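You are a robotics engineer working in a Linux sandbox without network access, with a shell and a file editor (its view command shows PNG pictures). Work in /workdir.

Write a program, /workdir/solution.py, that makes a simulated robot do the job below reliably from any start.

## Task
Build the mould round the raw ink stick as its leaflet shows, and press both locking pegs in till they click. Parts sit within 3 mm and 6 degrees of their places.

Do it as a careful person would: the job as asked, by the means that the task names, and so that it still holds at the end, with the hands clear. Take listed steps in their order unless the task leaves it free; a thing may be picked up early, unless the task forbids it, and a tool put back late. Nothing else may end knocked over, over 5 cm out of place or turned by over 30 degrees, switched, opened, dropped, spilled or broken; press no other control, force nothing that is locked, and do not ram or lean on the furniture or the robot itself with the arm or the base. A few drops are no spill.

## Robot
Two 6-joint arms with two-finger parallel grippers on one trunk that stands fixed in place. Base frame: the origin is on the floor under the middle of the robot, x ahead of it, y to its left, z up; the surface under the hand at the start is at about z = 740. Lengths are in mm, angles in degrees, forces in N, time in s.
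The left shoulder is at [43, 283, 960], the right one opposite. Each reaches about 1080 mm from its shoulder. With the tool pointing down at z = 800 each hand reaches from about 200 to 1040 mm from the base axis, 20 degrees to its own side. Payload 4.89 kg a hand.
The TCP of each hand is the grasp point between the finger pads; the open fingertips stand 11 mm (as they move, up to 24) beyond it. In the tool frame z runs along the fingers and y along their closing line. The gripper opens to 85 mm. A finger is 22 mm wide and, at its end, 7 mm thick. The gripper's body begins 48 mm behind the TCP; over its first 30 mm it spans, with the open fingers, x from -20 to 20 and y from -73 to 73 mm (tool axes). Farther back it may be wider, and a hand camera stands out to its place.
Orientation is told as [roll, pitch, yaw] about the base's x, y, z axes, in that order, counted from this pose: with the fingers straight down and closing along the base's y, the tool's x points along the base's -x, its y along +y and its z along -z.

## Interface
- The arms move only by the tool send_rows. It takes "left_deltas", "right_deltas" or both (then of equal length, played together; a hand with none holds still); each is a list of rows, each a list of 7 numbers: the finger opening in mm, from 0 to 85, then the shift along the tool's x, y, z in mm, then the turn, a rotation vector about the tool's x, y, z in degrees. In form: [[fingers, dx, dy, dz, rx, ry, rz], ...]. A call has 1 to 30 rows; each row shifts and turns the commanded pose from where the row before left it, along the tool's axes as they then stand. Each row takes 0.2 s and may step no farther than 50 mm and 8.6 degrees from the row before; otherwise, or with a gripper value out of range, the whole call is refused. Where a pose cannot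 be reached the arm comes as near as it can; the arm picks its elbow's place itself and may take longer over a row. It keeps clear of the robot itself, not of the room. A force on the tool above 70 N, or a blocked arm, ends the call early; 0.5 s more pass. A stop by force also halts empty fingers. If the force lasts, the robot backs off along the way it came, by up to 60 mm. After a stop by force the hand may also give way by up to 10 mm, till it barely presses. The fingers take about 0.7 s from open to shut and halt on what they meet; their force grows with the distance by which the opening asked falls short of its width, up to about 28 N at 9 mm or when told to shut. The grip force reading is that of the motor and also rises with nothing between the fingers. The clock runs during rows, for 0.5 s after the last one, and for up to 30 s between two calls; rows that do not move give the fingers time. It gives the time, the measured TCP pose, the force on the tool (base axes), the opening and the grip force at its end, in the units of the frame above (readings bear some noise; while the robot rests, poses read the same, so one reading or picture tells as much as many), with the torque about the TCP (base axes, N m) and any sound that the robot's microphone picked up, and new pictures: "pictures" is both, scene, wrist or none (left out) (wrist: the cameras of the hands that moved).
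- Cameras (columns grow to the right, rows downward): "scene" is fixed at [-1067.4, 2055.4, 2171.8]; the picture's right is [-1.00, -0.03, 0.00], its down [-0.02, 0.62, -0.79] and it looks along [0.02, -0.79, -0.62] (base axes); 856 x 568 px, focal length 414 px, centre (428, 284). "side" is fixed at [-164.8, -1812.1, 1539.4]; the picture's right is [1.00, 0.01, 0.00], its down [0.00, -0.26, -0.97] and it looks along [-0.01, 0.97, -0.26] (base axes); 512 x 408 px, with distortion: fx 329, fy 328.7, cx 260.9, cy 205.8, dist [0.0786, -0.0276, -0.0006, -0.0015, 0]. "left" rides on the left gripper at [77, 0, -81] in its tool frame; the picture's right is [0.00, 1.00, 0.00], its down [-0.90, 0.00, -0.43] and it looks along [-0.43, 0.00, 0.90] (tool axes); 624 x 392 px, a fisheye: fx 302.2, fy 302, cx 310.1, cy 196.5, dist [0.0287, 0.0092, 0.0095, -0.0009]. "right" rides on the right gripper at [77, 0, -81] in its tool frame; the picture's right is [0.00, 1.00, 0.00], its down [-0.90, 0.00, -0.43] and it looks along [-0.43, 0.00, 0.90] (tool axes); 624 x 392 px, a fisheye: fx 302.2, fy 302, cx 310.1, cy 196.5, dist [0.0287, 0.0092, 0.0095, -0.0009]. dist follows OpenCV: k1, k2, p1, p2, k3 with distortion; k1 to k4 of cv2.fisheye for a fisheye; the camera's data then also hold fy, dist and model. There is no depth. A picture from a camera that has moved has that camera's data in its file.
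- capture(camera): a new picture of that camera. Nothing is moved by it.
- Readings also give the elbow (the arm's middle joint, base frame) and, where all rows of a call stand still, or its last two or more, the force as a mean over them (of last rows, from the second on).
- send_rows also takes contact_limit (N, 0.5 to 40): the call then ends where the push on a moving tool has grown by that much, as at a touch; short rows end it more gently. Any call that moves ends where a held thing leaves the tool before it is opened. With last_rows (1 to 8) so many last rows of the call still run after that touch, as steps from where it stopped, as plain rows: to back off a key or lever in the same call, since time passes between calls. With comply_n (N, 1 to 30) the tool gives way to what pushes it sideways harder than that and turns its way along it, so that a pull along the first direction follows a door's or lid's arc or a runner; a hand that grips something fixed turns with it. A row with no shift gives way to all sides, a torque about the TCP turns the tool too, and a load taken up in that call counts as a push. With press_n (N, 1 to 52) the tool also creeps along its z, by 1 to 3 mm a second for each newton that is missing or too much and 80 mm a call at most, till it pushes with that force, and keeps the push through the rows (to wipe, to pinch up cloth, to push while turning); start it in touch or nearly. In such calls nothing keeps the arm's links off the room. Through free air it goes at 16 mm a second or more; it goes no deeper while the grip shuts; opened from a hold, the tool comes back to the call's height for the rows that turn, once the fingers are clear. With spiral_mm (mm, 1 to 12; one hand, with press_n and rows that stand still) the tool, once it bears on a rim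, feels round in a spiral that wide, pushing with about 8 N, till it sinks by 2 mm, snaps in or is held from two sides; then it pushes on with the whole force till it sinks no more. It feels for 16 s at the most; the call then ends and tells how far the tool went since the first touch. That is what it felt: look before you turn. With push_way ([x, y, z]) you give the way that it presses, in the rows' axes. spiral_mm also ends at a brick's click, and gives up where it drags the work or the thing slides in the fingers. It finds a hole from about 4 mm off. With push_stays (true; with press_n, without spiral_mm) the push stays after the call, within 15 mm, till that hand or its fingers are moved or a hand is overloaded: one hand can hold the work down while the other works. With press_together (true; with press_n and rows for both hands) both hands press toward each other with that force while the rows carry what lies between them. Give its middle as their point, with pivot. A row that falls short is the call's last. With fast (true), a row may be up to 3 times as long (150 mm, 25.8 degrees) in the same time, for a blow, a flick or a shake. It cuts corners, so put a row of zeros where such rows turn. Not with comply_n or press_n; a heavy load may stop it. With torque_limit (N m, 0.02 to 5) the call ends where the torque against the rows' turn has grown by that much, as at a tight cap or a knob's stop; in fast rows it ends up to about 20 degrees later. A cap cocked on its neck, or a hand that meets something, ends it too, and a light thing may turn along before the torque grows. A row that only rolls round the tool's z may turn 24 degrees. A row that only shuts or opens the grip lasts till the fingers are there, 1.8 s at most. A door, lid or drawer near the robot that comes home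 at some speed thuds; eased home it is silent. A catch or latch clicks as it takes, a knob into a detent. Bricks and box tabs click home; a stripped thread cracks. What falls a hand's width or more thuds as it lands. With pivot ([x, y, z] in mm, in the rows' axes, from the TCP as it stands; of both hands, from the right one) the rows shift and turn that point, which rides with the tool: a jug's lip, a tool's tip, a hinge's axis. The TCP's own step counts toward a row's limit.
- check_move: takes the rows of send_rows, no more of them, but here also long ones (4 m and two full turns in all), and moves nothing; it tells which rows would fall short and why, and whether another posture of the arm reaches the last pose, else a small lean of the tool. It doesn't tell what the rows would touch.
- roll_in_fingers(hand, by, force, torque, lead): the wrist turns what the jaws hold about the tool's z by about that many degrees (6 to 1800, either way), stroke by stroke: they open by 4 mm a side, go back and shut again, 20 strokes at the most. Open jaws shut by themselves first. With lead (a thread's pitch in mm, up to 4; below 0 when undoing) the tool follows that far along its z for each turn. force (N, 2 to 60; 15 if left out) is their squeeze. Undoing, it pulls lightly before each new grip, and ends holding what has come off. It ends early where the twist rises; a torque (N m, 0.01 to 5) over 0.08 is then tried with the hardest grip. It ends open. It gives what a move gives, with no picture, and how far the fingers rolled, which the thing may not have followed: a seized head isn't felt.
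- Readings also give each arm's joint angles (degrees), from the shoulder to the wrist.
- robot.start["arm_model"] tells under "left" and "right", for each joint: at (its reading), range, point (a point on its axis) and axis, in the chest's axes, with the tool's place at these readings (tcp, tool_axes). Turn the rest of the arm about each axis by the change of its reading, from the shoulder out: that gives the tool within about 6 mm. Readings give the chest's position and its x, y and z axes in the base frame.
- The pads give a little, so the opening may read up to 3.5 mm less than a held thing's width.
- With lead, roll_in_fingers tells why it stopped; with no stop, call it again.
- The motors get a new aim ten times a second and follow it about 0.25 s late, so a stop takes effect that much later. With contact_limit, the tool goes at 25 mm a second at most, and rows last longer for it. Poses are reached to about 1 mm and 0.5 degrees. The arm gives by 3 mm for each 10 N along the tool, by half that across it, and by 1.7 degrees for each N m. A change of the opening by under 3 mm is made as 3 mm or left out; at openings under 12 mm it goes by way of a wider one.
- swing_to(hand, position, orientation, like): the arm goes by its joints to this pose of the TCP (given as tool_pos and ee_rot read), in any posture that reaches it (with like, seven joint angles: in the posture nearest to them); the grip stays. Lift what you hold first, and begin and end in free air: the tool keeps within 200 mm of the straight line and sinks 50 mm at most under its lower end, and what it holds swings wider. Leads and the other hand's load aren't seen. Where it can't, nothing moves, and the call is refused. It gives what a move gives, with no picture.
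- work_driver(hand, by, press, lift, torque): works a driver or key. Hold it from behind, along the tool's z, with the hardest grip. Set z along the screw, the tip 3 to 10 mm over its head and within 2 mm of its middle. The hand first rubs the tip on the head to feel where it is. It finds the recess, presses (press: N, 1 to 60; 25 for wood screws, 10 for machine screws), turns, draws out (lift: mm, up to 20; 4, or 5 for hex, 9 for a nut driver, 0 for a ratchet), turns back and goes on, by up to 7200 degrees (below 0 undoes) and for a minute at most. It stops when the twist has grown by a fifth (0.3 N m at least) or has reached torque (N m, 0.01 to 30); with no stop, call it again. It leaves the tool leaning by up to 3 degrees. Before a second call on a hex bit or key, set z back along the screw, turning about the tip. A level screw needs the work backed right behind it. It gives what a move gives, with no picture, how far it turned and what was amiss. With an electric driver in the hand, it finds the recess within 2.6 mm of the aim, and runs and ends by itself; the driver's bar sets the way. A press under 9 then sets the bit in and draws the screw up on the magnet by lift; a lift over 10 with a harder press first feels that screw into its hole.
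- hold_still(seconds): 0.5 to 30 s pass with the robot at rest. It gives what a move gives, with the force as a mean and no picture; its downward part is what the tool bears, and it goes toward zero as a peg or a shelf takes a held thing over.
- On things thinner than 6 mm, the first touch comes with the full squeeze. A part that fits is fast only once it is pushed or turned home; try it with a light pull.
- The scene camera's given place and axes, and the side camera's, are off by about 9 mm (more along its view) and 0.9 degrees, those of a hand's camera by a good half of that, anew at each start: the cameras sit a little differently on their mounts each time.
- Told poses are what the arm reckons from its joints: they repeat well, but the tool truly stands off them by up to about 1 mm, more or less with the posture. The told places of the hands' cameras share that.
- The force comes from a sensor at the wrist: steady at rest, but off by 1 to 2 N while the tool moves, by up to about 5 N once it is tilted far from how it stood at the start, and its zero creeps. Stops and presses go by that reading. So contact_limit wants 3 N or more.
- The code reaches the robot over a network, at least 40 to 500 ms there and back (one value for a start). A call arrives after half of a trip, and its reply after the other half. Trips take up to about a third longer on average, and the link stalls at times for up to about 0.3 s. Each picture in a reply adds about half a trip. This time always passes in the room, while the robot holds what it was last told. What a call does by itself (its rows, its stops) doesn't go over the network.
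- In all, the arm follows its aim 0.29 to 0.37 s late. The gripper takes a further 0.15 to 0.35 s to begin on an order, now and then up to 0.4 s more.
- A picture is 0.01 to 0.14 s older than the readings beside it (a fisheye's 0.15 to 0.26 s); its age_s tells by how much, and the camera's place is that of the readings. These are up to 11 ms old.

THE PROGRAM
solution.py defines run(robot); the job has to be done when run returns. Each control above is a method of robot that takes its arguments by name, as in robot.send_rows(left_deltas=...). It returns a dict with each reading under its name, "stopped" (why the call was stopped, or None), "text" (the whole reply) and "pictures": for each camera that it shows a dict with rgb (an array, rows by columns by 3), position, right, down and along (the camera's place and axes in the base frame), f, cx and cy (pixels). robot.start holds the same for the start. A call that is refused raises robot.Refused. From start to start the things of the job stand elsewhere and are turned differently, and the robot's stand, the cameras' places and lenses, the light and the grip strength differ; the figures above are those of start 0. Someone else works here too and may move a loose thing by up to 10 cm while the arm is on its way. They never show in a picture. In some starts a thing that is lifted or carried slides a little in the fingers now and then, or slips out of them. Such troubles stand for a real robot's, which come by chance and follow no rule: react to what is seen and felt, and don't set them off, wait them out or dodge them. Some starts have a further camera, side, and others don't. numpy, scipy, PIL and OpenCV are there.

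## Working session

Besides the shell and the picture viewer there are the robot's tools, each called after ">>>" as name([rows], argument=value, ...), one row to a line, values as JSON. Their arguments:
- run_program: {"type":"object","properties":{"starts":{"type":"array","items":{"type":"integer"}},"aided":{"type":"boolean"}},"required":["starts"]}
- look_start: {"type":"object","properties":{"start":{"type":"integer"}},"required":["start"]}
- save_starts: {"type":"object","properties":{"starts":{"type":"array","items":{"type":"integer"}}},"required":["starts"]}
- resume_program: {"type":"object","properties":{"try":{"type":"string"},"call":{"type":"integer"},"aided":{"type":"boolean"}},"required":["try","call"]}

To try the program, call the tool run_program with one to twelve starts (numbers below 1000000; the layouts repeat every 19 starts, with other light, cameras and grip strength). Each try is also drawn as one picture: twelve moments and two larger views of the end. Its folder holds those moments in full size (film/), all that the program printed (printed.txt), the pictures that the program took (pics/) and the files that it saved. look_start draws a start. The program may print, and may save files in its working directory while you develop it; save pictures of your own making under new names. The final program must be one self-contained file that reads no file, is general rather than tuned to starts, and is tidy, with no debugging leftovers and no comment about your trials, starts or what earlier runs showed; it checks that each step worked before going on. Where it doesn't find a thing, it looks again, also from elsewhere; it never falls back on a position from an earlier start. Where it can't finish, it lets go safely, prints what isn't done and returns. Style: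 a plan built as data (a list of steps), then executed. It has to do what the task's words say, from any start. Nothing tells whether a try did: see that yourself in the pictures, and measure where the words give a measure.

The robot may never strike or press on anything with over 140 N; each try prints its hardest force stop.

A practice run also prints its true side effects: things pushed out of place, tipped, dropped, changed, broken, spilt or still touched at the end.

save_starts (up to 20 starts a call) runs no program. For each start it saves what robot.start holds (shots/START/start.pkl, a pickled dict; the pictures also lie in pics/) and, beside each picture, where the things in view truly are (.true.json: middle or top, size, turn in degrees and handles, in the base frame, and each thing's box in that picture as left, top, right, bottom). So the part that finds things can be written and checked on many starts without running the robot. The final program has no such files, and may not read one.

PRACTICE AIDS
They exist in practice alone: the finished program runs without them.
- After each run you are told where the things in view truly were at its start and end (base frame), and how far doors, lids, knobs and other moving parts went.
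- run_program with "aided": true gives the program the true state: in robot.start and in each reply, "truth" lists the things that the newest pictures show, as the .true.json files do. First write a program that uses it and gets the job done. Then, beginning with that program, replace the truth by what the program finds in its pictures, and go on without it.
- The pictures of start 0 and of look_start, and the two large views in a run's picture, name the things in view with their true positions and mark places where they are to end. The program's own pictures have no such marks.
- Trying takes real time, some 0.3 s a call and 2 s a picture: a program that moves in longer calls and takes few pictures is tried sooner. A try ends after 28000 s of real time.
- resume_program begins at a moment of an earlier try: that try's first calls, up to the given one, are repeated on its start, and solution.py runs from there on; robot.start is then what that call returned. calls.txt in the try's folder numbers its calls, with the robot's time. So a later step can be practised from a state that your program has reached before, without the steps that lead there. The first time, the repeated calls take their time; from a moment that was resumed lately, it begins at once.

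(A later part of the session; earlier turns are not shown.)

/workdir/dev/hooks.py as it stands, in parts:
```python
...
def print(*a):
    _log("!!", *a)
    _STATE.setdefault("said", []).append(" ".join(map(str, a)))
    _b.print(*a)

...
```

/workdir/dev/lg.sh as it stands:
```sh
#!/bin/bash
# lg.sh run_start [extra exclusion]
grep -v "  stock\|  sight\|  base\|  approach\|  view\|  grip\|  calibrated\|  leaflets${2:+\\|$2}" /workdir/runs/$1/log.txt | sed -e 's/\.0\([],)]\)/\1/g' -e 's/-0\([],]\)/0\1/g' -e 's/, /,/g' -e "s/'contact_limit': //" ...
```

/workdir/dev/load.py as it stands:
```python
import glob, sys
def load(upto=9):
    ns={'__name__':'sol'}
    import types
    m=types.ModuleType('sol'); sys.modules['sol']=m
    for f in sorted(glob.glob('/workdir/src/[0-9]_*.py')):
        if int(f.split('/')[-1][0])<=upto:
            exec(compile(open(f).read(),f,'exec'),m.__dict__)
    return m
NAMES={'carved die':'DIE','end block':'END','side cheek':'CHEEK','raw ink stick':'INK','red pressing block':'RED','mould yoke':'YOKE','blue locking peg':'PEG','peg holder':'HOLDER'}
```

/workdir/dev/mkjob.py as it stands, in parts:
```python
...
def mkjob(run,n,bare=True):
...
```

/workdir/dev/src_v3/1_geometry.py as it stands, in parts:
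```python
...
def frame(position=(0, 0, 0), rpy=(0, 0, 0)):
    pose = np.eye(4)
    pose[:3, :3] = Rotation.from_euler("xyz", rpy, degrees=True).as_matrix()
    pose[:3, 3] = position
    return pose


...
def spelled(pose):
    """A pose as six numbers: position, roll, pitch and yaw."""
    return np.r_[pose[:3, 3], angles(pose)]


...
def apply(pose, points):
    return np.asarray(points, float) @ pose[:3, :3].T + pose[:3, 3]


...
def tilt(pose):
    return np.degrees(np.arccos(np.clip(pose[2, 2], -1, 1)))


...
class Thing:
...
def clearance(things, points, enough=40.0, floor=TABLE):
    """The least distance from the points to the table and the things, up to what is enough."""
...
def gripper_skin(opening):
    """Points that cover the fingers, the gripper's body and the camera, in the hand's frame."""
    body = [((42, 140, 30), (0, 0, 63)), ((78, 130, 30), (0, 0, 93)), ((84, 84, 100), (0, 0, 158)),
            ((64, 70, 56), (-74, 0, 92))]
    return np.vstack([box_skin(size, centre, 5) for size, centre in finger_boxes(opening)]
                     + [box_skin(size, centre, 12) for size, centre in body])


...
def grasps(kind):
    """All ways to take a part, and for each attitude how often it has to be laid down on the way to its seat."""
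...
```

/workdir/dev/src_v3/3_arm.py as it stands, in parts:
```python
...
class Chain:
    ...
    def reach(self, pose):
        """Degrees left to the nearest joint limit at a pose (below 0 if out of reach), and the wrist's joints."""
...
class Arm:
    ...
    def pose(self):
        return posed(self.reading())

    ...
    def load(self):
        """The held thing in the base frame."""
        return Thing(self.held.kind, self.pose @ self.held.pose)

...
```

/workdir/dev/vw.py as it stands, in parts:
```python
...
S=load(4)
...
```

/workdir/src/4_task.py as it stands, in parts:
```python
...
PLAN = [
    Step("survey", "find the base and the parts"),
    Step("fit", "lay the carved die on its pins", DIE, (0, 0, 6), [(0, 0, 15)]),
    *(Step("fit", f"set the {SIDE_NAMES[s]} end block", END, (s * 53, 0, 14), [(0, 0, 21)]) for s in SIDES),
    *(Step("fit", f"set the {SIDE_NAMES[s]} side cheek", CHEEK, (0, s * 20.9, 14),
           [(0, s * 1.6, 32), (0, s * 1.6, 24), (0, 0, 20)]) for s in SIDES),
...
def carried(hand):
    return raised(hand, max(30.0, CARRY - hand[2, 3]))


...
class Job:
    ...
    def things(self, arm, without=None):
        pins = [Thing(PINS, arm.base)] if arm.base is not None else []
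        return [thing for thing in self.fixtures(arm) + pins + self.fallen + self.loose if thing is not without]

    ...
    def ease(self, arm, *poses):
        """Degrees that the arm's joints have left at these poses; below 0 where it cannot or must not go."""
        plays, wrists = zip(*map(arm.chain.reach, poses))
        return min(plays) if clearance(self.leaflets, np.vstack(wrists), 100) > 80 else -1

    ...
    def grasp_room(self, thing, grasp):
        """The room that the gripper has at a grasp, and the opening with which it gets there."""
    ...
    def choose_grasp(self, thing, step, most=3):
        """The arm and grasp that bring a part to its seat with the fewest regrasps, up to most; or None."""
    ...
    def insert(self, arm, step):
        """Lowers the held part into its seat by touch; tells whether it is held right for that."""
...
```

```bash
cd /workdir && dev/lg.sh 015_start106 "hyp\|reviewed" | grep -B8 -A22 "located ink" | cut -c1-200 | head -60; dev/lg.sh 015_start112 "hyp\|reviewed" | tail -32 | cut -c1-200
```

```text
  measure take ink stick:1.00@[501.3,-119.6,746.1,0,0,86.5] from [501.3,-119.5,746,0,0,86.6]
  send t=605.5 {7} -> None [] at [501.5,-120.3,769.8,0.2,-0.1,-93.5] aimz 769.5 F [0.8,0.1,0.7] open 31.2
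  held ink stick:1.00@[-0.9,-0.7,-23.9,0,0,-180]
  taken ink stick:1.00@[-0.9,-0.7,-23.9,0,0,-180]
> line_up [right,put in the ink stick,[0,0]]
!! put in the ink stick: the ink stick slipped from the fingers
> recover [put in the ink stick]
> hunt [ink stick:1.00@[690.7,-52.7,819.9,0.2,-0.1,89.9]]
  located ink stick:0.91@[619.7,-81.9,746.8,179,-0.1,120.2] in [76,77,78,79,80] (4s) TRUE []
> note [ink stick:0.91@[619.7,-81.9,746.8,179,-0.1,120.2]]
> re [[76,77,78,79,80]]
  located end block:0.57@[696.8,2.4,774.3,-177.4,-0.4,-89.6] in [76,77,78,79,80] (6s) TRUE []
> fit [put in the ink stick]
> take [right,ink stick:0.88@[619.6,-81.9,746,0,0,120.2],grasp(w22.0 m0 c3 [12,0,23.4,0,0,180])]
  measure take ink stick:0.93@[619.6,-81.9,746,0,0,120.2] from [619.6,-81.9,746,0,0,120.2]
  send t=670.3 {7} -> None [] at [613.7,-71.8,769.4,0.2,0,-59.7] aimz 769.5 F [0.4,-0.1,0.9] open 31.2
  held ink stick:1.00@[11.9,-1,-23.4,0,0,-179.6]
  taken ink stick:1.00@[11.9,-1,-23.4,0,0,-179.6]
> line_up [right,put in the ink stick,[0,0]]
  held ink stick:1.00@[11.5,0.5,-23.4,0,0,-179.7]
  held ink stick:1.00@[11.4,0.4,-23.4,0,0.1,-179.6]
  send t=692.8 {10} -> None [] at [696.7,-61.8,812.4,-0.1,0,90.1] aimz 812.0 F [0.3,-0.8,2.6] open 21.6
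  measure fit ink stick:0.83@[696.1,-50.8,778,0,0.2,89.7] from [696.3,-50.4,777.9,0,0,90.2]
> fit [put in the pressing block]
> take [right,pressing block:1.00@[527.5,34.9,748.9,0,0,92.8],grasp(w24.0 m0 c0 [0,0,21.8,0,0,180])]
  measure take pressing block:1.00@[527.2,34.7,748.8,0,0,92.8] from [527.5,34.9,748.9,0,0,92.8]
  send t=717.4 {7} -> None [] at [527.7,35,771.4,-0.1,0.2,-87.1] aimz 770.5 F [-0.3,-0.2,0.5] open 32.7
  held pressing block:1.00@[0.1,-0.7,-22.6,0,0,-179.8]
  taken pressing block:1.00@[0.1,-0.7,-22.6,0,0,-179.8]
> line_up [right,put in the pressing block,[0,0]]
  held pressing block:1.00@[0.2,-0.8,-22.6,0,0.1,-179.6]
  send t=674.0 {5} -> None [] at [660.6,-59.4,769,-0.1,0,90.1] aimz 767.0 F [-1.1,-0.3,4.4] open 44.0
> note [locking peg:1.00@[660,-60,749.5,0,0,0]]
> take [right,locking peg:0.92@[659.3,-63.5,749.5,0,0,0.1],grasp(w19 m0 c0 [-24.5,0,17,0,45,180])]
  measure take locking peg:0.97@[659.3,-63.5,749.5,0,0,-0.2] from [659.3,-63.5,749.5,0,0,0.1]
  send t=695.7 {7} -> None [] at [635,-63.1,766.8,0,45,-179.9] aimz 766.5 F [-0.6,-1,0.1] open 28.5
  held locking peg:1.00@[-4.9,0.4,-29.5,0,45,180]
  taken locking peg:1.00@[-4.9,0.4,-29.5,0,45,180]
> line_up [right,stick the first peg in,[0,0]]
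  held locking peg:1.00@[-5.4,-0.9,-29.5,0,45,-180]
  held locking peg:1.00@[-5.6,-0.8,-29.6,0,44.9,-180]
  send t=719.7 {10} -> None [] at [778.3,-133.4,846.6,0.1,-45.3,-0.4] aimz 844.3 F [-0.6,-1.3,5.8] open 18.9
  measure fit locking peg:0.91@[796.1,-134.1,821.8,58.4,89.8,148.6] from [795.6,-134,821,11.4,89.9,101.4]
> press [press the first peg home]
  send t=733.5 {4} -> stopped in row 19 (right hand): the force on the tool changed by as mu [] at [796.3,-133.7,866.6,0,-0.1,-0.2] aimz 866.6 F [-0.2,0.1,0.5] open 0.0
  send t=740.3 {38} -> None ['heard: snap'] at [796.6,-134,855.8,0,-0.4,-0.2] aimz 839.6 F [-6,-3.5,30.1] open 0.0
> fit [stick the second peg in]
!! stick the second peg in: the fingers cannot get at the locking peg
> recover [stick the second peg in]
> hunt [locking peg:0.96@[855.2,-28.1,749.5,0,0,-100.9]]
  located locking peg:0.72@[855.2,-28,750.2,176.4,-2.4,-99.4] in [91,92,93,94] (1s) TRUE []
> note [locking peg:0.72@[855.2,-28,750.2,176.4,-2.4,-99.4]]
> re [[91,92,93,94]]
> fit [stick the second peg in]
!! stick the second peg in: the fingers cannot get at the locking peg
> recover [stick the second peg in]
> hunt [locking peg:0.72@[855.2,-28,749.5,0,0,-99.4]]
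  located locking peg:0.68@[855.1,-28.2,750,58.4,-1.5,-99.9] in [95,96,97,98] (2s) TRUE []
> note [locking peg:0.68@[855.1,-28.2,750,58.4,-1.5,-99.9]]
> re [[95,96,97,98]]
> fit [stick the second peg in]
!! stick the second peg in: the fingers cannot get at the locking peg
!! Not done: stick the second peg in; press the second peg home; check the finished mould
```

```bash
cd /workdir && cat > /tmp/t112.py <<'E'
import sys; sys.path.insert(0,'/workdir/dev')
from mkjob import *
job,arm,v=mkjob('015_start112',90)
job.leaflets=[S.Thing(S.LEAFLET,S.frame((912,-66,740),(0,0,91)))]
print([ (t.kind.name,S.spelled(t.pose).round().tolist()) for t in job.loose+job.fallen], S.spelled(arm.base).round(1))
peg=[t for t in job.loose if t.kind is S.PEG][0]
step=S.PLAN[-3]
print(job.choose_grasp(peg,step))
n=0
for g in sorted(S.grasps(S.PEG)[0],key=lambda g:g.cost):
    hand=peg.pose@g.pose
    if S.tilt(hand)>70 or g.moves>3: continue
    if S.apply(hand,S.gripper_skin(g.width))[:,2].min()<=S.TABLE+1.2: continue
    op=min(85,g.width+4.5); pts=S.apply(hand,S.gripper_skin(op))
    cl={t.kind.name:round(S.clearance([t],pts,6,floor=0),1) for t in job.things(arm,peg)}
    cl={k:x for k,x in cl.items() if x<6}
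    print(g.width,g.moves,round(g.cost),S.spelled(hand).round().tolist(),cl,job.grasp_room(peg,g),[round(job.ease(a,hand,S.carried(hand))) for a in job.arms],[round(a.chain.reach(hand)[0]) for a in job.arms]); n+=1
    if n>45: break
E
python3 /tmp/t112.py | sed 's/np.float64//g' | cut -c1-200; python3 dev/vw.py 015_start112 full 91 92 93 94
```

```text
[('peg holder', [665.0, -249.0, 756.0, 0.0, -0.0, 90.0]), ('locking peg', [855.0, -28.0, 750.0, 0.0, 0.0, -101.0]), ('yoke', [991.0, -275.0, 746.0, 0.0, -0.0, 173.0])] [ 7.961e+02 -5.110e+01  7.599e+0
None
19 0 0 [860.0, -4.0, 766.0, 0.0, 45.0, 79.0] {'leaflet': (-3.5), 'base': (-9.6)} (None, None) [30, -1] [30, -1]
19.0 1 11 [857.0, -16.0, 767.0, 0.0, -0.0, 79.0] {'base': (-4.3), 'ink stick': (5.9), 'pressing block': (-6.8)} (None, None) [3, 21] [21, 30]
19.0 1 11 [857.0, -16.0, 767.0, 0.0, -0.0, -101.0] {'base': (-4.3), 'ink stick': (5.9), 'pressing block': (-6.8)} (None, None) [3, 21] [21, 30]
19.0 1 11 [857.0, -20.0, 767.0, 0.0, -0.0, 79.0] {'base': (-5.0), 'ink stick': (5.2), 'pressing block': (-6.8)} (None, None) [0, 22] [20, 31]
19.0 1 11 [858.0, -12.0, 767.0, 0.0, -0.0, 79.0] {'base': (-3.5), 'pressing block': (-6.8)} (None, None) [6, 19] [22, 29]
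19.0 1 11 [858.0, -12.0, 767.0, 0.0, -0.0, -101.0] {'base': (-3.5), 'pressing block': (-6.8)} (None, None) [5, 19] [22, 29]
19.0 1 11 [857.0, -20.0, 767.0, 0.0, -0.0, -101.0] {'base': (-5.0), 'ink stick': (5.2), 'pressing block': (-6.8)} (None, None) [-1, 22] [20, 31]
7.6 1 11 [852.0, -44.0, 767.0, 0.0, -0.0, 79.0] {'base': (-3.9), 'pressing block': (-7.0)} (None, None) [-1, 30] [14, 38]
7.6 1 11 [854.0, -36.0, 767.0, 0.0, -0.0, -101.0] {'base': (-2.4), 'pressing block': (-7.0)} (None, None) [-1, 28] [16, 36]
7.6 1 13 [853.0, -40.0, 767.0, 0.0, -0.0, 79.0] {'base': (-3.2), 'pressing block': (-7.0)} (None, None) [-1, 29] [15, 37]
7.6 1 13 [853.0, -40.0, 767.0, 0.0, -0.0, -101.0] {'base': (-3.2), 'pressing block': (-7.0)} (None, None) [-1, 29] [15, 37]
7.6 1 13 [854.0, -36.0, 767.0, 0.0, -0.0, 79.0] {'base': (-2.4), 'pressing block': (-7.0)} (None, None) [-1, 28] [16, 36]
7.6 1 13 [852.0, -44.0, 767.0, 0.0, -0.0, -101.0] {'base': (-3.9), 'pressing block': (-7.0)} (None, None) [-1, 30] [13, 38]
19.0 1 16 [857.0, -16.0, 771.0, 0.0, -0.0, 79.0] {'base': (-4.3), 'pressing block': (-2.3)} (None, None) [3, 21] [21, 30]
19.0 1 16 [857.0, -16.0, 769.0, 0.0, -0.0, 79.0] {'base': (-4.3), 'pressing block': (-4.3)} (None, None) [3, 21] [21, 30]
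19.0 1 16 [857.0, -16.0, 771.0, 0.0, -0.0, -101.0] {'base': (-4.3), 'pressing block': (-2.3)} (None, None) [3, 21] [21, 30]
19.0 1 16 [857.0, -16.0, 769.0, 0.0, -0.0, -101.0] {'base': (-4.3), 'pressing block': (-4.3)} (None, None) [3, 21] [21, 30]
19.0 1 16 [857.0, -20.0, 771.0, 0.0, -0.0, 79.0] {'base': (-5.0), 'pressing block': (-2.3)} (None, None) [0, 22] [20, 31]
19.0 1 16 [857.0, -20.0, 769.0, 0.0, -0.0, 79.0] {'base': (-5.0), 'ink stick': (5.8), 'pressing block': (-4.3)} (None, None) [0, 22] [20, 31]
19.0 1 16 [858.0, -12.0, 771.0, 0.0, -0.0, 79.0] {'base': (-3.5), 'pressing block': (-2.3)} (None, None) [6, 19] [22, 29]
19.0 1 16 [858.0, -12.0, 769.0, 0.0, -0.0, 79.0] {'base': (-3.5), 'pressing block': (-4.3)} (None, None) [6, 19] [22, 29]
19.0 1 16 [858.0, -12.0, 771.0, 0.0, -0.0, -101.0] {'base': (-3.5), 'pressing block': (-2.3)} (None, None) [5, 19] [22, 29]
19.0 1 16 [858.0, -12.0, 769.0, 0.0, -0.0, -101.0] {'base': (-3.5), 'pressing block': (-4.3)} (None, None) [5, 19] [22, 29]
19.0 1 16 [857.0, -20.0, 771.0, 0.0, -0.0, -101.0] {'base': (-5.0), 'pressing block': (-2.3)} (None, None) [-1, 22] [20, 31]
19.0 1 16 [857.0, -20.0, 769.0, 0.0, -0.0, -101.0] {'base': (-5.0), 'ink stick': (5.8), 'pressing block': (-4.3)} (None, None) [-1, 22] [20, 31]
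7.6 1 16 [852.0, -44.0, 772.0, 0.0, -0.0, 79.0] {'base': (-3.9), 'pressing block': (-2.5)} (None, None) [-1, 30] [13, 38]
7.6 1 16 [852.0, -44.0, 770.0, 0.0, -0.0, 79.0] {'base': (-3.9), 'pressing block': (-4.5)} (None, None) [-1, 30] [13, 38]
7.6 1 16 [854.0, -36.0, 772.0, 0.0, -0.0, -101.0] {'base': (-2.4), 'pressing block': (-2.5)} (None, None) [-1, 28] [16, 36]
7.6 1 16 [854.0, -36.0, 770.0, 0.0, -0.0, -101.0] {'base': (-2.4), 'pressing block': (-4.5)} (None, None) [-1, 28] [16, 36]
19.0 1 16 [859.0, -10.0, 769.0, 0.0, 25.0, 79.0] {'base': (-9.5), 'end block': (4.7), 'pressing block': (5.2)} (None, None) [30, -1] [36, -1]
19.0 1 16 [856.0, -22.0, 769.0, 0.0, -25.0, 79.0] {'base': (-10.4), 'carved die': (5.6), 'ink stick': (2.4), 'pressing block': (-8.7)} (None, None) [-1, 49] [-1, 49]
19.0 1 16 [856.0, -22.0, 769.0, 0.0, 25.0, -101.0] {'base': (-4.1), 'carved die': (5.6), 'ink stick': (2.4), 'pressing block': (-8.7)} (None, None) [-1, 49] [-1, 49]
19.0 1 16 [859.0, -10.0, 769.0, 0.0, -25.0, -101.0] {'base': (-9.5), 'end block': (4.7), 'pressing block': (5.2)} (None, None) [30, -1] [36, -1]
19.0 1 17 [856.0, -26.0, 769.0, 0.0, -25.0, 79.0] {'base': (-9.7), 'carved die': (5.6), 'ink stick': (2.4), 'pressing block': (-8.7)} (None, None) [-1, 50] [-1, 50]
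19.0 1 17 [859.0, -6.0, 769.0, 0.0, 25.0, 79.0] {'base': (-9.6)} (None, None) [31, -1] [37, -1]
19.0 1 17 [859.0, -6.0, 769.0, 0.0, -25.0, -101.0] {'base': (-9.6)} (None, None) [31, -1] [36, -1]
19.0 1 17 [856.0, -26.0, 769.0, 0.0, 25.0, -101.0] {'base': (-4.9), 'carved die': (5.6), 'ink stick': (2.4), 'pressing block': (-8.7)} (None, None) [-1, 50] [-1, 50]
7.6 1 17 [853.0, -40.0, 772.0, 0.0, -0.0, 79.0] {'base': (-3.2), 'pressing block': (-2.5)} (None, None) [-1, 29] [15, 37]
7.6 1 17 [853.0, -40.0, 770.0, 0.0, -0.0, 79.0] {'base': (-3.2), 'pressing block': (-4.5)} (None, None) [-1, 29] [15, 37]
7.6 1 17 [853.0, -40.0, 772.0, 0.0, -0.0, -101.0] {'base': (-3.2), 'pressing block': (-2.5)} (None, None) [-1, 29] [14, 37]
7.6 1 17 [853.0, -40.0, 770.0, 0.0, -0.0, -101.0] {'base': (-3.2), 'pressing block': (-4.5)} (None, None) [-1, 29] [14, 37]
7.6 1 17 [854.0, -36.0, 772.0, 0.0, -0.0, 79.0] {'base': (-2.4), 'pressing block': (-2.5)} (None, None) [-1, 28] [16, 36]
7.6 1 17 [854.0, -36.0, 770.0, 0.0, -0.0, 79.0] {'base': (-2.4), 'pressing block': (-4.5)} (None, None) [-1, 28] [16, 36]
7.6 1 17 [852.0, -44.0, 772.0, 0.0, -0.0, -101.0] {'base': (-3.9), 'pressing block': (-2.5)} (None, None) [-1, 30] [13, 38]
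7.6 1 17 [852.0, -44.0, 770.0, 0.0, -0.0, -101.0] {'base': (-3.9), 'pressing block': (-4.5)} (None, None) [-1, 30] [13, 38]
7.6 1 18 [854.0, -34.0, 769.0, 0.0, 25.0, 79.0] {'base': (-3.8), 'end block': (-1.9), 'pressing block': (-5.0), 'pins': (2.2)} (None, None) [28, -1] [34, -1]
```

View /workdir/view/v.png

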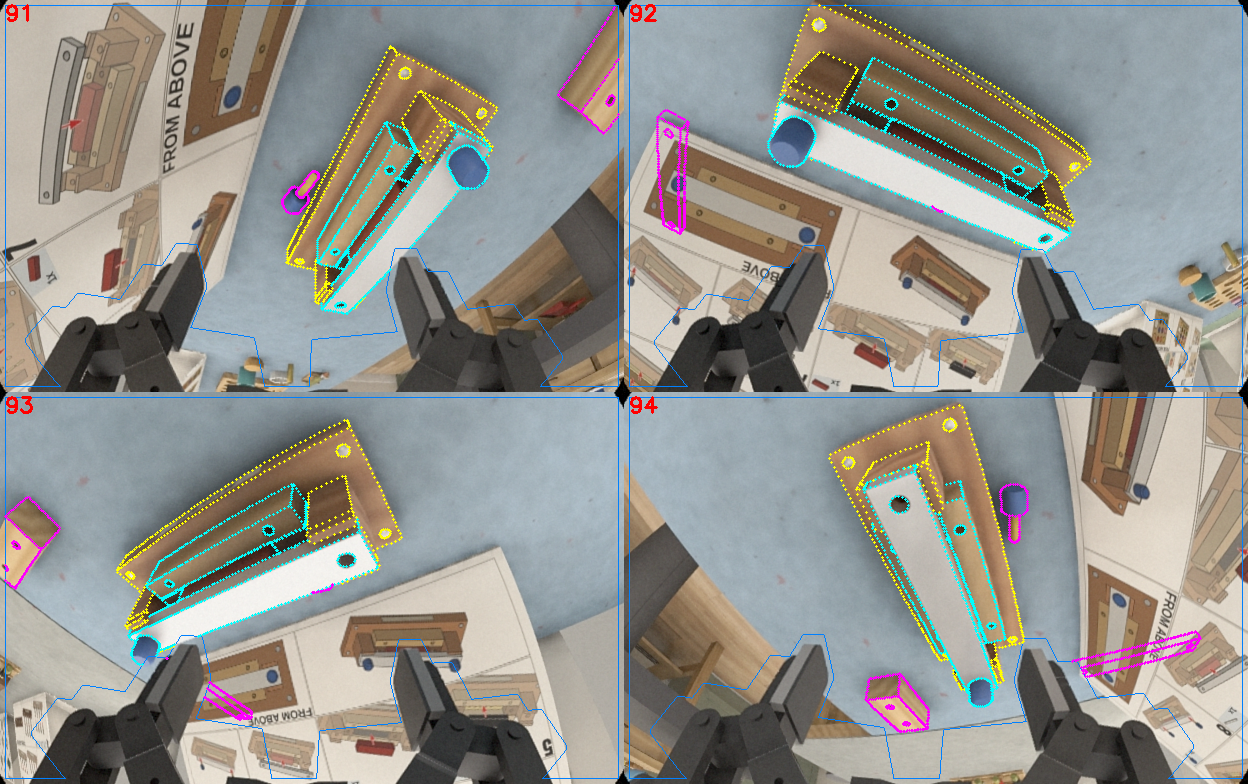

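```bash
cd /workdir && grep "stock" runs/015_start112/log.txt | sed -n '4p;12p' | cut -c1-600; cat dev/t_layouts.py; python3 - <<'E'
import pickle
L=pickle.load(open('/workdir/dev/layouts.pkl','rb'))
print(type(L)); print(L[17])
E
```

```text
  stock ['peg holder:1.00@[665.0, -249.0, 90.0]', 'ink stick:1.00@[673.0, 168.0, 92.0]', 'pressing block:1.00@[798.0, 142.0, 60.0]', 'end block:0.98@[661.0, 83.0, 134.0]', 'carved die:0.97@[932.0, 220.0, 13.0]', 'side cheek:0.95@[818.0, -345.0, 176.0]', 'locking peg:0.80@[852.0, -28.0, -107.0]', 'locking peg:0.77@[811.0, -205.0, -151.0]', 'side cheek:0.73@[869.0, -123.0, 94.0]', 'yoke:0.71@[643.0, -32.0, 46.0]', 'end block:0.60@[592.0, 103.0, 59.0]', 'yoke:0.60@[991.0, -275.0, 173.0]']
  stock ['side cheek:1.00@[869.0, -122.0, 94.0]', 'peg holder:1.00@[669.0, -247.0, 90.0]', 'yoke:1.00@[646.0, -31.0, 46.0]', 'ink stick:1.00@[675.0, 168.0, 92.0]', 'pressing block:1.00@[800.0, 143.0, 59.0]', 'locking peg:0.96@[855.0, -28.0, -101.0]', 'locking peg:0.96@[811.0, -205.0, -152.0]', 'yoke:0.60@[991.0, -275.0, 173.0]']
import sys; sys.path.insert(0,'/workdir/dev')
from mkjob import *
L=pickle.load(open('/workdir/dev/layouts.pkl','rb'))
def layout_job(k,turn=0):
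    r=R(); r.start=pickle.load(open(f'/workdir/shots/{k}/start.pkl','rb')); job=S.Job(r)
    h=[t for t in L[k] if t['name']=='peg holder']
    cap=[t for t in L[k] if t['name']=='brass brush cap']; cane=[t for t in L[k] if t['name']=='blue-bound cane']
    c=(np.array(h[0]['centre'][:2])+(130,198)) if h else np.array(cap[0]['centre'][:2])+(77,-485)
    base=S.frame((*c,760),(0,0,90))
    for a in job.arms: a.base=base
    lf=[t for t in L[k] if t['name']=='mould leaflet']
    job.leaflets=[S.Thing(S.LEAFLET,S.frame((lf[0]['centre'][0]-98 if lf else c[0]+95,lf[0]['centre'][1] if lf else c[1],740),(0,0,90)))]
    for t in L[k]:
        if t['name'] in NAMES:
            kind=getattr(S,NAMES[t['name']])
            job.loose.append(S.Thing(kind,S.frame((*t['centre'][:2],740+kind.size[2]/2),(0,0,t['yaw']+(turn if kind is S.PEG else 0)))))
    pts=np.vstack([S.apply(t.pose,t.kind.shape.corners) for t in job.loose+job.mould(base)])
    job.outside=cv2.distanceTransform(1-S.footprint(pts),cv2.DIST_L2,3)*S.GRID
    job.bare[:]=1
    return job
if __name__=='__main__':
  for k in sorted(L):
    job=layout_job(k); out=[]
    for step in S.PLAN:
        if step.action!='fit': continue
        things=job.find(step.kind)
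        if step.kind is S.PEG:
            th=things[0]; res=[]
            for turn in (0,90,180,270):
                t2=S.Thing(S.PEG,th.pose@S.frame(rpy=(0,0,turn))); job.forget(th); job.loose.append(t2)
                ch=job.choose_grasp(t2,step); res.append('X' if not ch else str(ch[1].moves)+('s' if ch[1].width<10 else 'e' if ch[1].width>40 else '')); job.forget(t2)
            out.append('peg'+'/'.join(res))
        else:
            for th in things:
                ch=job.choose_grasp(th,step)
                if ch: break
            out.append(f"{step.kind.name.split()[0][:4]}:"+('X' if not ch else f"{ch[0].side[0]}{ch[1].moves}c{ch[1].cost:.0f}"))
            job.forget(th)
        job.seated[step]=S.Thing(step.kind,S.seat_poses(step,np.eye(4))[0])
    print(k,' '.join(out),flush=True)
<class 'dict'>
[{'name': 'carved die', 'centre': [932.0, 219.0, 746.0], 'size': [80.0, 24.0, 12.0], 'yaw': -167.0, 'tilt': 0, 'foot_top_z': [740.0, 752.0], 'box': [387, 229, 398, 233]}, {'name': 'end block', 'centre': [662.0, 82.0, 754.0], 'size': [24.0, 24.0, 28.0], 'yaw': 43.0, 'tilt': 0, 'foot_top_z': [740.0, 768.0], 'box': [358, 236, 364, 241]}, {'name': 'side cheek', 'centre': [870.0, -121.0, 754.0], 'size': [130.0, 16.0, 28.0], 'yaw': 94.0, 'tilt': 0, 'foot_top_z': [740.0, 768.0], 'box': [402, 247, 418, 263]}, {'name': 'end block', 'centre': [593.0, 102.0, 754.0], 'size': [24.0, 24.0, 28.0], 'yaw': 146.0, 'tilt': 0, 'foot_top_z': [740.0, 768.0], 'box': [347, 234, 353, 239]}, {'name': 'side cheek', 'centre': [820.0, -344.0, 754.0], 'size': [130.0, 16.0, 28.0], 'yaw': 176.0, 'tilt': 0, 'foot_top_z': [740.0, 768.0], 'box': [406, 273, 436, 282]}, {'name': 'raw ink stick', 'centre': [674.0, 166.0, 746.0], 'size': [77.0, 22.0, 12.0], 'yaw': 92.0, 'tilt': 0, 'foot_top_z': [740.0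, 752.0], 'box': [355, 231, 362, 236]}, {'name': 'red pressing block', 'centre': [799.0, 141.0, 749.0], 'size': [80.0, 24.0, 18.0], 'yaw': -121.0, 'tilt': 0, 'foot_top_z': [740.0, 758.0], 'box': [375, 232, 382, 239]}, {'name': 'mould yoke', 'centre': [645.0, -32.0, 746.0], 'size': [192.0, 26.0, 12.0], 'yaw': -134.0, 'tilt': 0, 'foot_top_z': [740.0, 752.0], 'box': [355, 241, 373, 255]}, {'name': 'blue locking peg', 'centre': [856.0, -27.0, 749.0], 'size': [19.0, 19.0, 44.0], 'yaw': -11.0, 'tilt': 90, 'foot_top_z': [738.0, 760.0]}, {'name': 'blue locking peg', 'centre': [812.0, -204.0, 749.0], 'size': [19.0, 19.0, 44.0], 'yaw': -152.0, 'tilt': 90, 'foot_top_z': [740.0, 759.0]}, {'name': 'brass brush cap', 'centre': [720.0, 435.0, 761.0], 'size': [13.0, 13.0, 42.0], 'yaw': -90.0, 'tilt': 0, 'foot_top_z': [740.0, 782.0]}, {'name': 'peg holder', 'centre': [667.0, -248.0, 756.0], 'size': [100.0, 44.0, 32.0], 'yaw': -90.0, 'tilt': 0, 'foot_top_z': [740.0, 772.0], 'box': [375, 258, 391, 274]}, {'name': 'pocket brush', 'centre': [639.0, 485.0, 752.0], 'size': [13.0, 13.0, 126.0], 'yaw': 0.0, 'tilt': 90, 'foot_top_z': [745.0, 760.0]}, {'name': 'cork stopper', 'centre': [797.0, 437.0, 751.0], 'size': [40.0, 40.0, 22.0], 'yaw': -90.0, 'tilt': 0, 'foot_top_z': [740.0, 762.0]}, {'name': 'brush rest', 'centre': [640.0, 500.0, 746.0], 'size': [70.0, 44.0, 11.0], 'yaw': -90.0, 'tilt': 0, 'foot_top_z': [740.0, 751.0]}, {'name': 'white mixing dish', 'centre': [720.0, 512.0, 749.0], 'size': [48.0, 48.0, 18.0], 'yaw': -90.0, 'tilt': 0, 'foot_top_z': [740.0, 758.0], 'box': [348, 213, 354, 217]}, {'name': 'teal water pot', 'centre': [797.0, 515.0, 761.0], 'size': [40.0, 40.0, 42.0], 'yaw': -90.0, 'tilt': 0, 'foot_top_z': [740.0, 782.0], 'box': [369, 217, 373, 223]}]
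```

```bash
cd /workdir && time python3 dev/t_layouts.py; python3 - <<'E'
import pickle,glob,re,numpy as np
L=pickle.load(open('/workdir/dev/layouts.pkl','rb'))
# peg poses per layout as measured in runs
for d in sorted(glob.glob('/workdir/runs/0*')):
    st=int(d.split('start')[1])
    try: t=open(d+'/log.txt').read()
    except: continue
    m=re.findall(r"take \[\w+, locking peg:[\d.]+@\[([-\d.]+), ([-\d.]+), ([-\d.]+), [-\d.]+, [-\d.]+, ([-\d.]+)\], grasp\((w\S+ m\S+)",t)
    print(d[14:],st%19,[(round(float(a)),round(float(b)),round(float(e)),g) for a,b,c,e,g in m][:3],[(t['centre'][:2],t['yaw']) for t in L[st%19] if 'locking' in t['name']])
E
```

```text
0 carv:l0c0 end:l0c0 end:r0c0 side:r0c0 side:r0c0 ink:r0c0 pres:r0c0 yoke:r0c0 peg1/1/0/0 peg0/0/0/0
1 carv:r0c0 end:r0c0 end:r0c0 side:r0c0 side:r0c0 ink:r1c10 pres:r0c0 yoke:r0c0 peg0/0/0/0 peg0/0/1s/1
2 carv:r0c0 end:l0c0 end:l0c0 side:r0c0 side:r0c0 ink:r0c0 pres:l0c0 yoke:r0c0 peg1/0/0/0 peg1/0/0/1s
3 carv:l0c0 end:r0c0 end:r0c0 side:r0c0 side:r0c0 ink:r0c0 pres:l0c0 yoke:r0c0 peg0/0/0/0 peg1/1/0/0
4 carv:l0c0 end:l0c0 end:l0c0 side:r0c0 side:r0c0 ink:l0c0 pres:l0c0 yoke:r0c0 peg0/0/0/0 peg1s/X/1/X
5 carv:r0c0 end:r0c0 end:r0c0 side:r0c9 side:r0c0 ink:l0c0 pres:l0c0 yoke:r0c0 peg1/0/0/0 peg1/1/0/0
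6 carv:l0c0 end:l0c0 end:l0c0 side:r0c0 side:r0c0 ink:l0c0 pres:l0c0 yoke:r0c0 peg1/0/0/1 peg0/1/0/0
7 carv:r0c0 end:r0c0 end:r0c0 side:r0c2 side:r0c0 ink:r0c0 pres:l0c0 yoke:r0c0 peg1/1s/1/0 peg0/1/0/1
8 carv:r0c0 end:r0c0 end:r0c0 side:r0c0 side:r0c0 ink:l0c0 pres:r0c0 yoke:r0c0 peg0/0/0/0 peg1e/1s/1e/1
9 carv:l0c0 end:l0c0 end:r0c0 side:r0c0 side:r0c0 ink:l0c0 pres:l0c0 yoke:r0c0 peg1e/1s/0/0 peg1/0/0/0
10 carv:l0c0 end:r0c0 end:l0c0 side:r0c0 side:r0c0 ink:r0c0 pres:l0c0 yoke:r0c0 peg1/0/0/1 peg0/1/0/0
11 carv:r0c0 end:r0c0 end:r0c0 side:r0c0 side:r0c28 ink:r0c0 pres:r0c0 yoke:r0c0 peg0/0/1/1 peg1s/1s/0/0
12 carv:r0c1 end:r0c0 end:r0c0 side:r0c0 side:r0c0 ink:r0c0 pres:l0c0 yoke:r0c0 peg0/1/0/0 peg1/1/1s/1s
13 carv:l0c0 end:r0c0 end:l0c0 side:r0c0 side:r0c0 ink:l0c0 pres:r0c0 yoke:r0c0 peg1/0/0/0 peg1s/1/0/0
14 carv:l0c0 end:l0c0 end:l0c0 side:r0c0 side:r0c9 ink:l0c0 pres:r0c0 yoke:r0c0 peg0/1/1/0 peg1s/1s/0/0
15 carv:r0c0 end:r0c0 end:l0c0 side:r0c0 side:r0c4 ink:l0c0 pres:l0c0 yoke:l0c0 peg1e/0/0/1s peg0/0/1/0
16 carv:r0c0 end:r0c1 end:r0c0 side:r0c0 side:r0c0 ink:r0c0 pres:r0c0 yoke:r0c0 peg0/0/0/0 peg1/0/1s/1
17 carv:l1c13 end:r0c0 end:r0c0 side:r0c9 side:r0c0 ink:r0c0 pres:l0c0 yoke:r0c0 peg1s/X/1/X peg1e/1/0/0
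18 carv:r0c8 end:l0c0 end:l0c0 side:r0c0 side:r0c0 ink:l0c0 pres:l0c0 yoke:r0c0 peg1/0/0/1 peg0/1e/1/0
010_start1 1 [] [([519.0, 130.0], 139.0), ([615.0, -362.0], 82.0)]
010_start4 4 [] [([561.0, -6.0], -139.0), ([827.0, 41.0], -169.0)]
011_start1 1 [] [([519.0, 130.0], 139.0), ([615.0, -362.0], 82.0)]
011_start6 6 [] [([782.0, -159.0], -94.0), ([804.0, -222.0], 89.0)]
012_start100 5 [] [([662.0, 210.0], 97.0), ([712.0, -260.0], -56.0)]
012_start101 6 [(782, -157, 176, 'w19.0 m1'), (701, 221, 0, 'w19 m0'), (805, -221, 89, 'w19 m0')] [([782.0, -159.0], -94.0), ([804.0, -222.0], 89.0)]
012_start102 7 [] [([723.0, 64.0], 61.0), ([512.0, -350.0], 121.0)]
012_start103 8 [(503, -138, 154, 'w19 m0'), (662, -172, 162, 'w44.0 m1'), (539, -62, 0, 'w19 m0')] [([501.0, -139.0], -115.0), ([661.0, -173.0], 162.0)]
013_start104 9 [(783, -150, -143, 'w19.0 m1'), (581, 298, 0, 'w19 m0'), (854, -156, 96, 'w19 m0')] [([856.0, -156.0], -174.0), ([784.0, -150.0], -143.0)]
013_start105 10 [(611, -341, -170, 'w19 m0'), (790, -302, -4, 'w19 m0')] [([790.0, -303.0], -94.0), ([610.0, -340.0], -171.0)]
013_start106 11 [] [([841.0, -329.0], -47.0), ([627.0, -76.0], 140.0)]
013_start107 12 [(582, -334, -120, 'w19.0 m1'), (581, -22, 0, 'w19 m0'), (763, -13, 132, 'w19.0 m1')] [([582.0, -335.0], 177.0), ([763.0, -14.0], 133.0)]
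013_start108 13 [(495, -39, 90, 'w19.0 m1'), (587, 186, 66, 'w19 m0')] [([588.0, 186.0], 155.0), ([494.0, -39.0], 89.0)]
013_start109 14 [(634, -221, 76, 'w19 m0'), (620, 38, 108, 'w44.0 m1'), (540, 99, 1, 'w19 m0')] [([633.0, -222.0], 166.0), ([619.0, 37.0], 108.0)]
013_start110 15 [(678, 126, -22, 'w19 m0'), (594, 57, 19, 'w19 m0')] [([676.0, 126.0], -111.0), ([594.0, 57.0], 19.0)]
013_start111 16 [(492, -31, 101, 'w19 m0'), (479, -320, -122, 'w19.0 m1'), (581, 103, 0, 'w19 m0')] [([493.0, -32.0], -169.0), ([480.0, -321.0], -123.0)]
014_start1 1 [(519, 130, -130, 'w19 m0'), (644, 104, -88, 'w19 m0'), (580, 163, -91, 'w19 m0')] [([519.0, 130.0], 139.0), ([615.0, -362.0], 82.0)]
014_start3 3 [(511, -298, -162, 'w19.0 m1'), (539, 16, 0, 'w19 m0'), (541, -57, 88, 'w19 m0')] [([542.0, -57.0], 179.0), ([510.0, -298.0], -163.0)]
015_start106 11 [(599, -118, 124, 'w19.0 m1'), (592, -119, 139, 'w19.0 m1'), (580, -134, 147, 'w19.0 m1')] [([841.0, -329.0], -47.0), ([627.0, -76.0], 140.0)]
015_start112 17 [(811, -205, -152, 'w44.0 m1'), (659, -64, 0, 'w19 m0')] [([856.0, -27.0], -11.0), ([812.0, -204.0], -152.0)]
015_start113 18 [(486, -111, -83, 'w19 m0'), (717, -114, 94, 'w19 m0')] [([485.0, -111.0], -174.0), ([715.0, -114.0], 95.0)]
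015_start114 0 [] [([593.0, -236.0], -179.0), ([554.0, -26.0], 117.0)]
015_start115 1 [(519, 130, -130, 'w19 m0'), (616, -362, 82, 'w19 m0')] [([519.0, 130.0], 139.0), ([615.0, -362.0], 82.0)]
015_start118 4 [(562, -6, 130, 'w19 m0'), (828, 42, -169, 'w19.0 m1'), (602, 58, 30, 'w19 m0')] [([561.0, -6.0], -139.0), ([827.0, 41.0], -169.0)]
real	2m43.125s
user	3m52.879s
sys	0m0.166s
```

```bash
cd /workdir && sed -i 's/if S.tilt(hand)>70 or g.moves>3: continue/if S.tilt(hand)>70 or g.moves>3 or g.width<40: continue/' /tmp/t112.py && python3 /tmp/t112.py | sed 's/np.float64//g' | cut -c1-200
```

```text
[('peg holder', [665.0, -249.0, 756.0, 0.0, -0.0, 90.0]), ('locking peg', [855.0, -28.0, 750.0, 0.0, 0.0, -101.0]), ('yoke', [991.0, -275.0, 746.0, 0.0, -0.0, 173.0])] [ 7.961e+02 -5.110e+01  7.599e+0
None
44.0 1 19 [855.0, -28.0, 765.0, 0.0, -0.0, -11.0] {'base': (-2.3)} (None, None) [-1, 25] [18, 34]
44.0 1 19 [855.0, -28.0, 765.0, 0.0, -0.0, 169.0] {'leaflet': (-0.2), 'base': (-2.3)} (None, None) [-1, 23] [5, 23]
44.0 1 21 [855.0, -28.0, 769.0, 0.0, -0.0, -11.0] {'base': (-2.3)} (None, None) [-1, 25] [18, 33]
44.0 1 21 [855.0, -28.0, 767.0, 0.0, -0.0, -11.0] {'base': (-2.3)} (None, None) [-1, 25] [18, 34]
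44.0 1 21 [855.0, -28.0, 769.0, 0.0, -0.0, 169.0] {'leaflet': (2.4), 'base': (-2.3)} (None, None) [-1, 23] [5, 23]
44.0 1 21 [855.0, -28.0, 767.0, 0.0, -0.0, 169.0] {'leaflet': (1.3), 'base': (-2.3)} (None, None) [-1, 23] [5, 23]
44.0 1 22 [846.0, -26.0, 767.0, 0.0, -25.0, -11.0] {'base': (-5.6), 'ink stick': (2.9), 'pressing block': (-6.4)} (None, None) [50, 51] [50, 51]
44.0 1 22 [864.0, -30.0, 767.0, 0.0, 25.0, -11.0] {'base': (-1.0)} (None, None) [-1, -1] [-1, -1]
44.0 1 22 [864.0, -30.0, 767.0, 0.0, -25.0, 169.0] {'leaflet': (-47.2), 'base': (-1.0)} (None, None) [-1, -1] [-1, -1]
44.0 1 22 [846.0, -26.0, 767.0, 0.0, 25.0, 169.0] {'base': (-5.6), 'ink stick': (2.9), 'pressing block': (-6.4)} (None, None) [5, 25] [5, 25]
44.0 1 25 [866.0, -30.0, 765.0, 0.0, 45.0, -11.0] {'leaflet': (-34.9), 'base': (-2.1)} (None, None) [-1, -1] [-1, -1]
44.0 1 25 [844.0, -26.0, 765.0, 0.0, 45.0, 169.0] {'base': (-11.5), 'carved die': (-1.0), 'end block': (-5.2), 'side cheek': (-0.3), 'ink stick': (-5.3), 'pressing block': (-8.8), 'pins': (-0.2)} (Non
44.0 1 27 [864.0, -30.0, 765.0, 0.0, 45.0, -11.0] {'leaflet': (-32.9), 'base': (-2.1)} (None, None) [-1, -1] [-1, -1]
44.0 1 27 [861.0, -29.0, 765.0, 0.0, 45.0, -11.0] {'leaflet': (-30.6), 'base': (-4.9)} (None, None) [-1, -1] [-1, -1]
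44.0 1 27 [846.0, -26.0, 765.0, 0.0, 45.0, 169.0] {'base': (-11.0), 'carved die': (0.7), 'end block': (-4.7), 'side cheek': (1.7), 'ink stick': (-4.5), 'pressing block': (-8.8), 'pins': (-0.2)} (None,
44.0 1 27 [849.0, -27.0, 765.0, 0.0, 45.0, 169.0] {'base': (-10.5), 'carved die': (0.7), 'end block': (-3.9), 'side cheek': (2.9), 'ink stick': (-4.5), 'pressing block': (-8.8), 'pins': (-1.0)} (None,
44.0 1 27 [868.0, -31.0, 765.0, 0.0, 45.0, -11.0] {'leaflet': (-36.5), 'base': (-0.6)} (None, None) [-1, -1] [-1, -1]
44.0 1 27 [842.0, -26.0, 765.0, 0.0, 45.0, 169.0] {'base': (-11.9), 'carved die': (-1.0), 'end block': (-5.2), 'side cheek': (-2.2), 'ink stick': (-5.3), 'pressing block': (-8.7), 'pins': (1.4)} (None
```

```bash
cd /workdir && for d in runs/01[2-5]*; do echo "$d: $(grep '^!!' $d/log.txt | sed 's/^!! [^:]*: //' | sort | uniq -c | sed 's/  */ /g' | tr '\n' ';' | cut -c1-260)"; done; python3 - <<'E'
import glob,re,numpy as np
for d in sorted(glob.glob('/workdir/runs/01[2-5]*')):
    L=[l for l in open(d+'/log.txt') if l.startswith('  stock') or l.startswith('!!')]
    prev=None; out=[]
    for i,l in enumerate(L):
        if l.startswith('!!'): prev=None if 'slip' in l or 'drop' in l else prev; continue
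        cur=[(n,float(x),float(y)) for n,x,y in re.findall(r"'([a-z ]+):[\d.]+@\[([-\d.]+), ([-\d.]+)",l)]
        if prev and i>3:
            for n,x,y in cur:
                ds=[np.hypot(x-a,y-b) for m,a,b in prev if m==n]
                if ds and min(ds)>12: out.append((i,n,x,y,round(min(ds))))
        prev=cur
    print(d[14:],out)
E
```

```text
runs/012_start100:  1 put in the ink stick; put in the pressing block; lay the yoke on the posts; stick the first peg in; press the first peg home; stick the second peg in; press the second peg home; check the finished mould; 3 there is no room to lay the ink stick down;
runs/012_start101: 
runs/012_start102:  1 put in the ink stick; put in the pressing block; lay the yoke on the posts; stick the first peg in; press the first peg home; stick the second peg in; press the second peg home; check the finished mould; 3 there is no room to lay the ink stick down;
runs/012_start103: 
runs/013_start104:  1 the ink stick slipped from the fingers; 1 the side cheek does not lie as it did; 1 the yoke slipped from the fingers;
runs/013_start105: 
runs/013_start106:  1 stick the first peg in; press the first peg home; stick the second peg in; press the second peg home; check the finished mould; 3 the fingers cannot get at the locking peg;
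runs/013_start107: 
runs/013_start108:  3 no locking peg was found; 1 stick the second peg in; press the second peg home; check the finished mould; 1 the carved die slipped from the fingers; 1 the ink stick slipped from the fingers; 1 the locking peg slipped from the fingers; 1 the pressing block s
runs/013_start109: 
runs/013_start110:  2 the end block slipped from the fingers;
runs/013_start111:  1 the side cheek does not lie as it did;
runs/014_start1:  1 !! DROP h 110 speed 125 vertical 0 yaw 30 went [[-37.0, 85.0]] free 65; 1 !! DROP h 110 speed 125 vertical 0 yaw 90 went [[2.0, -5.0]] free 65; 1 !! DROP h 110 speed 125 vertical 1 yaw - went [[-1.0, 50.0]] free 65; 1 !! DROP h 110 speed 40 vertical 1 yaw -
runs/014_start3:  1 !! DROP h 110 speed 125 vertical 0 yaw 120 went [[21.0, -85.0]] free 54; 1 !! DROP h 110 speed 40 vertical 0 yaw 90 went [[66.0, 54.0]] free 51; 1 !! DROP h 110 speed 40 vertical 1 yaw - went [[-1.0, -5.0]] free 56; 1 !! DROP h 12 speed 40 vertical 1 yaw - 
runs/015_start106:  1 the carved die does not lie as it did; 1 the end block slipped from the fingers; 1 the ink stick slipped from the fingers; 1 the left arm fell short; 2 the locking peg slipped from the fingers; 1 the right arm fell short;
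runs/015_start112:  1 stick the second peg in; press the second peg home; check the finished mould; 1 the end block slipped from the fingers; 3 the fingers cannot get at the locking peg;
runs/015_start113:  1 the side cheek slipped from the fingers;
runs/015_start114:  1 put in the ink stick; put in the pressing block; lay the yoke on the posts; stick the first peg in; press the first peg home; stick the second peg in; press the second peg home; check the finished mould; 2 the fingers cannot get at the ink stick; 6 the fing
runs/015_start115:  1 the carved die slipped from the fingers;
runs/015_start118: 
012_start100 [(8, 'yoke', 935.0, 273.0, 414)]
012_start101 [(16, 'locking peg', 701.0, 221.0, 387)]
012_start102 []
012_start103 [(14, 'locking peg', 540.0, -62.0, 164), (14, 'locking peg', 886.0, -114.0, 231)]
013_start104 [(14, 'side cheek', 683.0, -134.0, 66), (25, 'locking peg', 581.0, 298.0, 491)]
013_start105 []
013_start106 [(8, 'locking peg', 842.0, -331.0, 334)]
013_start107 [(13, 'locking peg', 581.0, -22.0, 183), (15, 'locking peg', 580.0, 145.0, 242)]
013_start108 []
013_start109 [(14, 'locking peg', 540.0, 99.0, 101)]
013_start110 []
013_start111 [(10, 'side cheek', 699.0, -337.0, 72), (17, 'locking peg', 581.0, 103.0, 435)]
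014_start1 [(5, 'locking peg', 644.0, 104.0, 128), (8, 'carved die', 675.0, 190.0, 83), (8, 'locking peg', 580.0, 163.0, 86), (11, 'locking peg', 682.0, 75.0, 135), (14, 'locking peg', 578.0, 145.0, 125), (16, 'locking peg', 540.0, 60.0, 93), (20, 'locking peg', 680.0, 69.0, 436), (25, 'locking peg', 643.0, 166.0, 533), (28, 'locking peg', 543.0, 96.0, 121), (29, 'locking peg', 581.0, 134.0, 54)]
014_start3 [(5, 'locking peg', 539.0, 16.0, 73), (6, 'locking peg', 656.0, -309.0, 276), (8, 'yoke', 923.0, 249.0, 347), (9, 'locking peg', 747.0, 314.0, 424), (14, 'locking peg', 633.0, -83.0, 227), (19, 'locking peg', 539.0, 20.0, 350), (20, 'locking peg', 579.0, -63.0, 92), (23, 'locking peg', 701.0, 175.0, 268), (26, 'locking peg', 540.0, -60.0, 276), (27, 'locking peg', 723.0, 249.0, 359)]
015_start106 [(6, 'carved die', 527.0, 200.0, 83), (12, 'end block', 510.0, -28.0, 218), (32, 'locking peg', 571.0, -60.0, 74)]
015_start112 [(18, 'locking peg', 659.0, -64.0, 199)]
015_start113 []
015_start114 []
015_start115 []
015_start118 [(14, 'locking peg', 602.0, 58.0, 227)]
```

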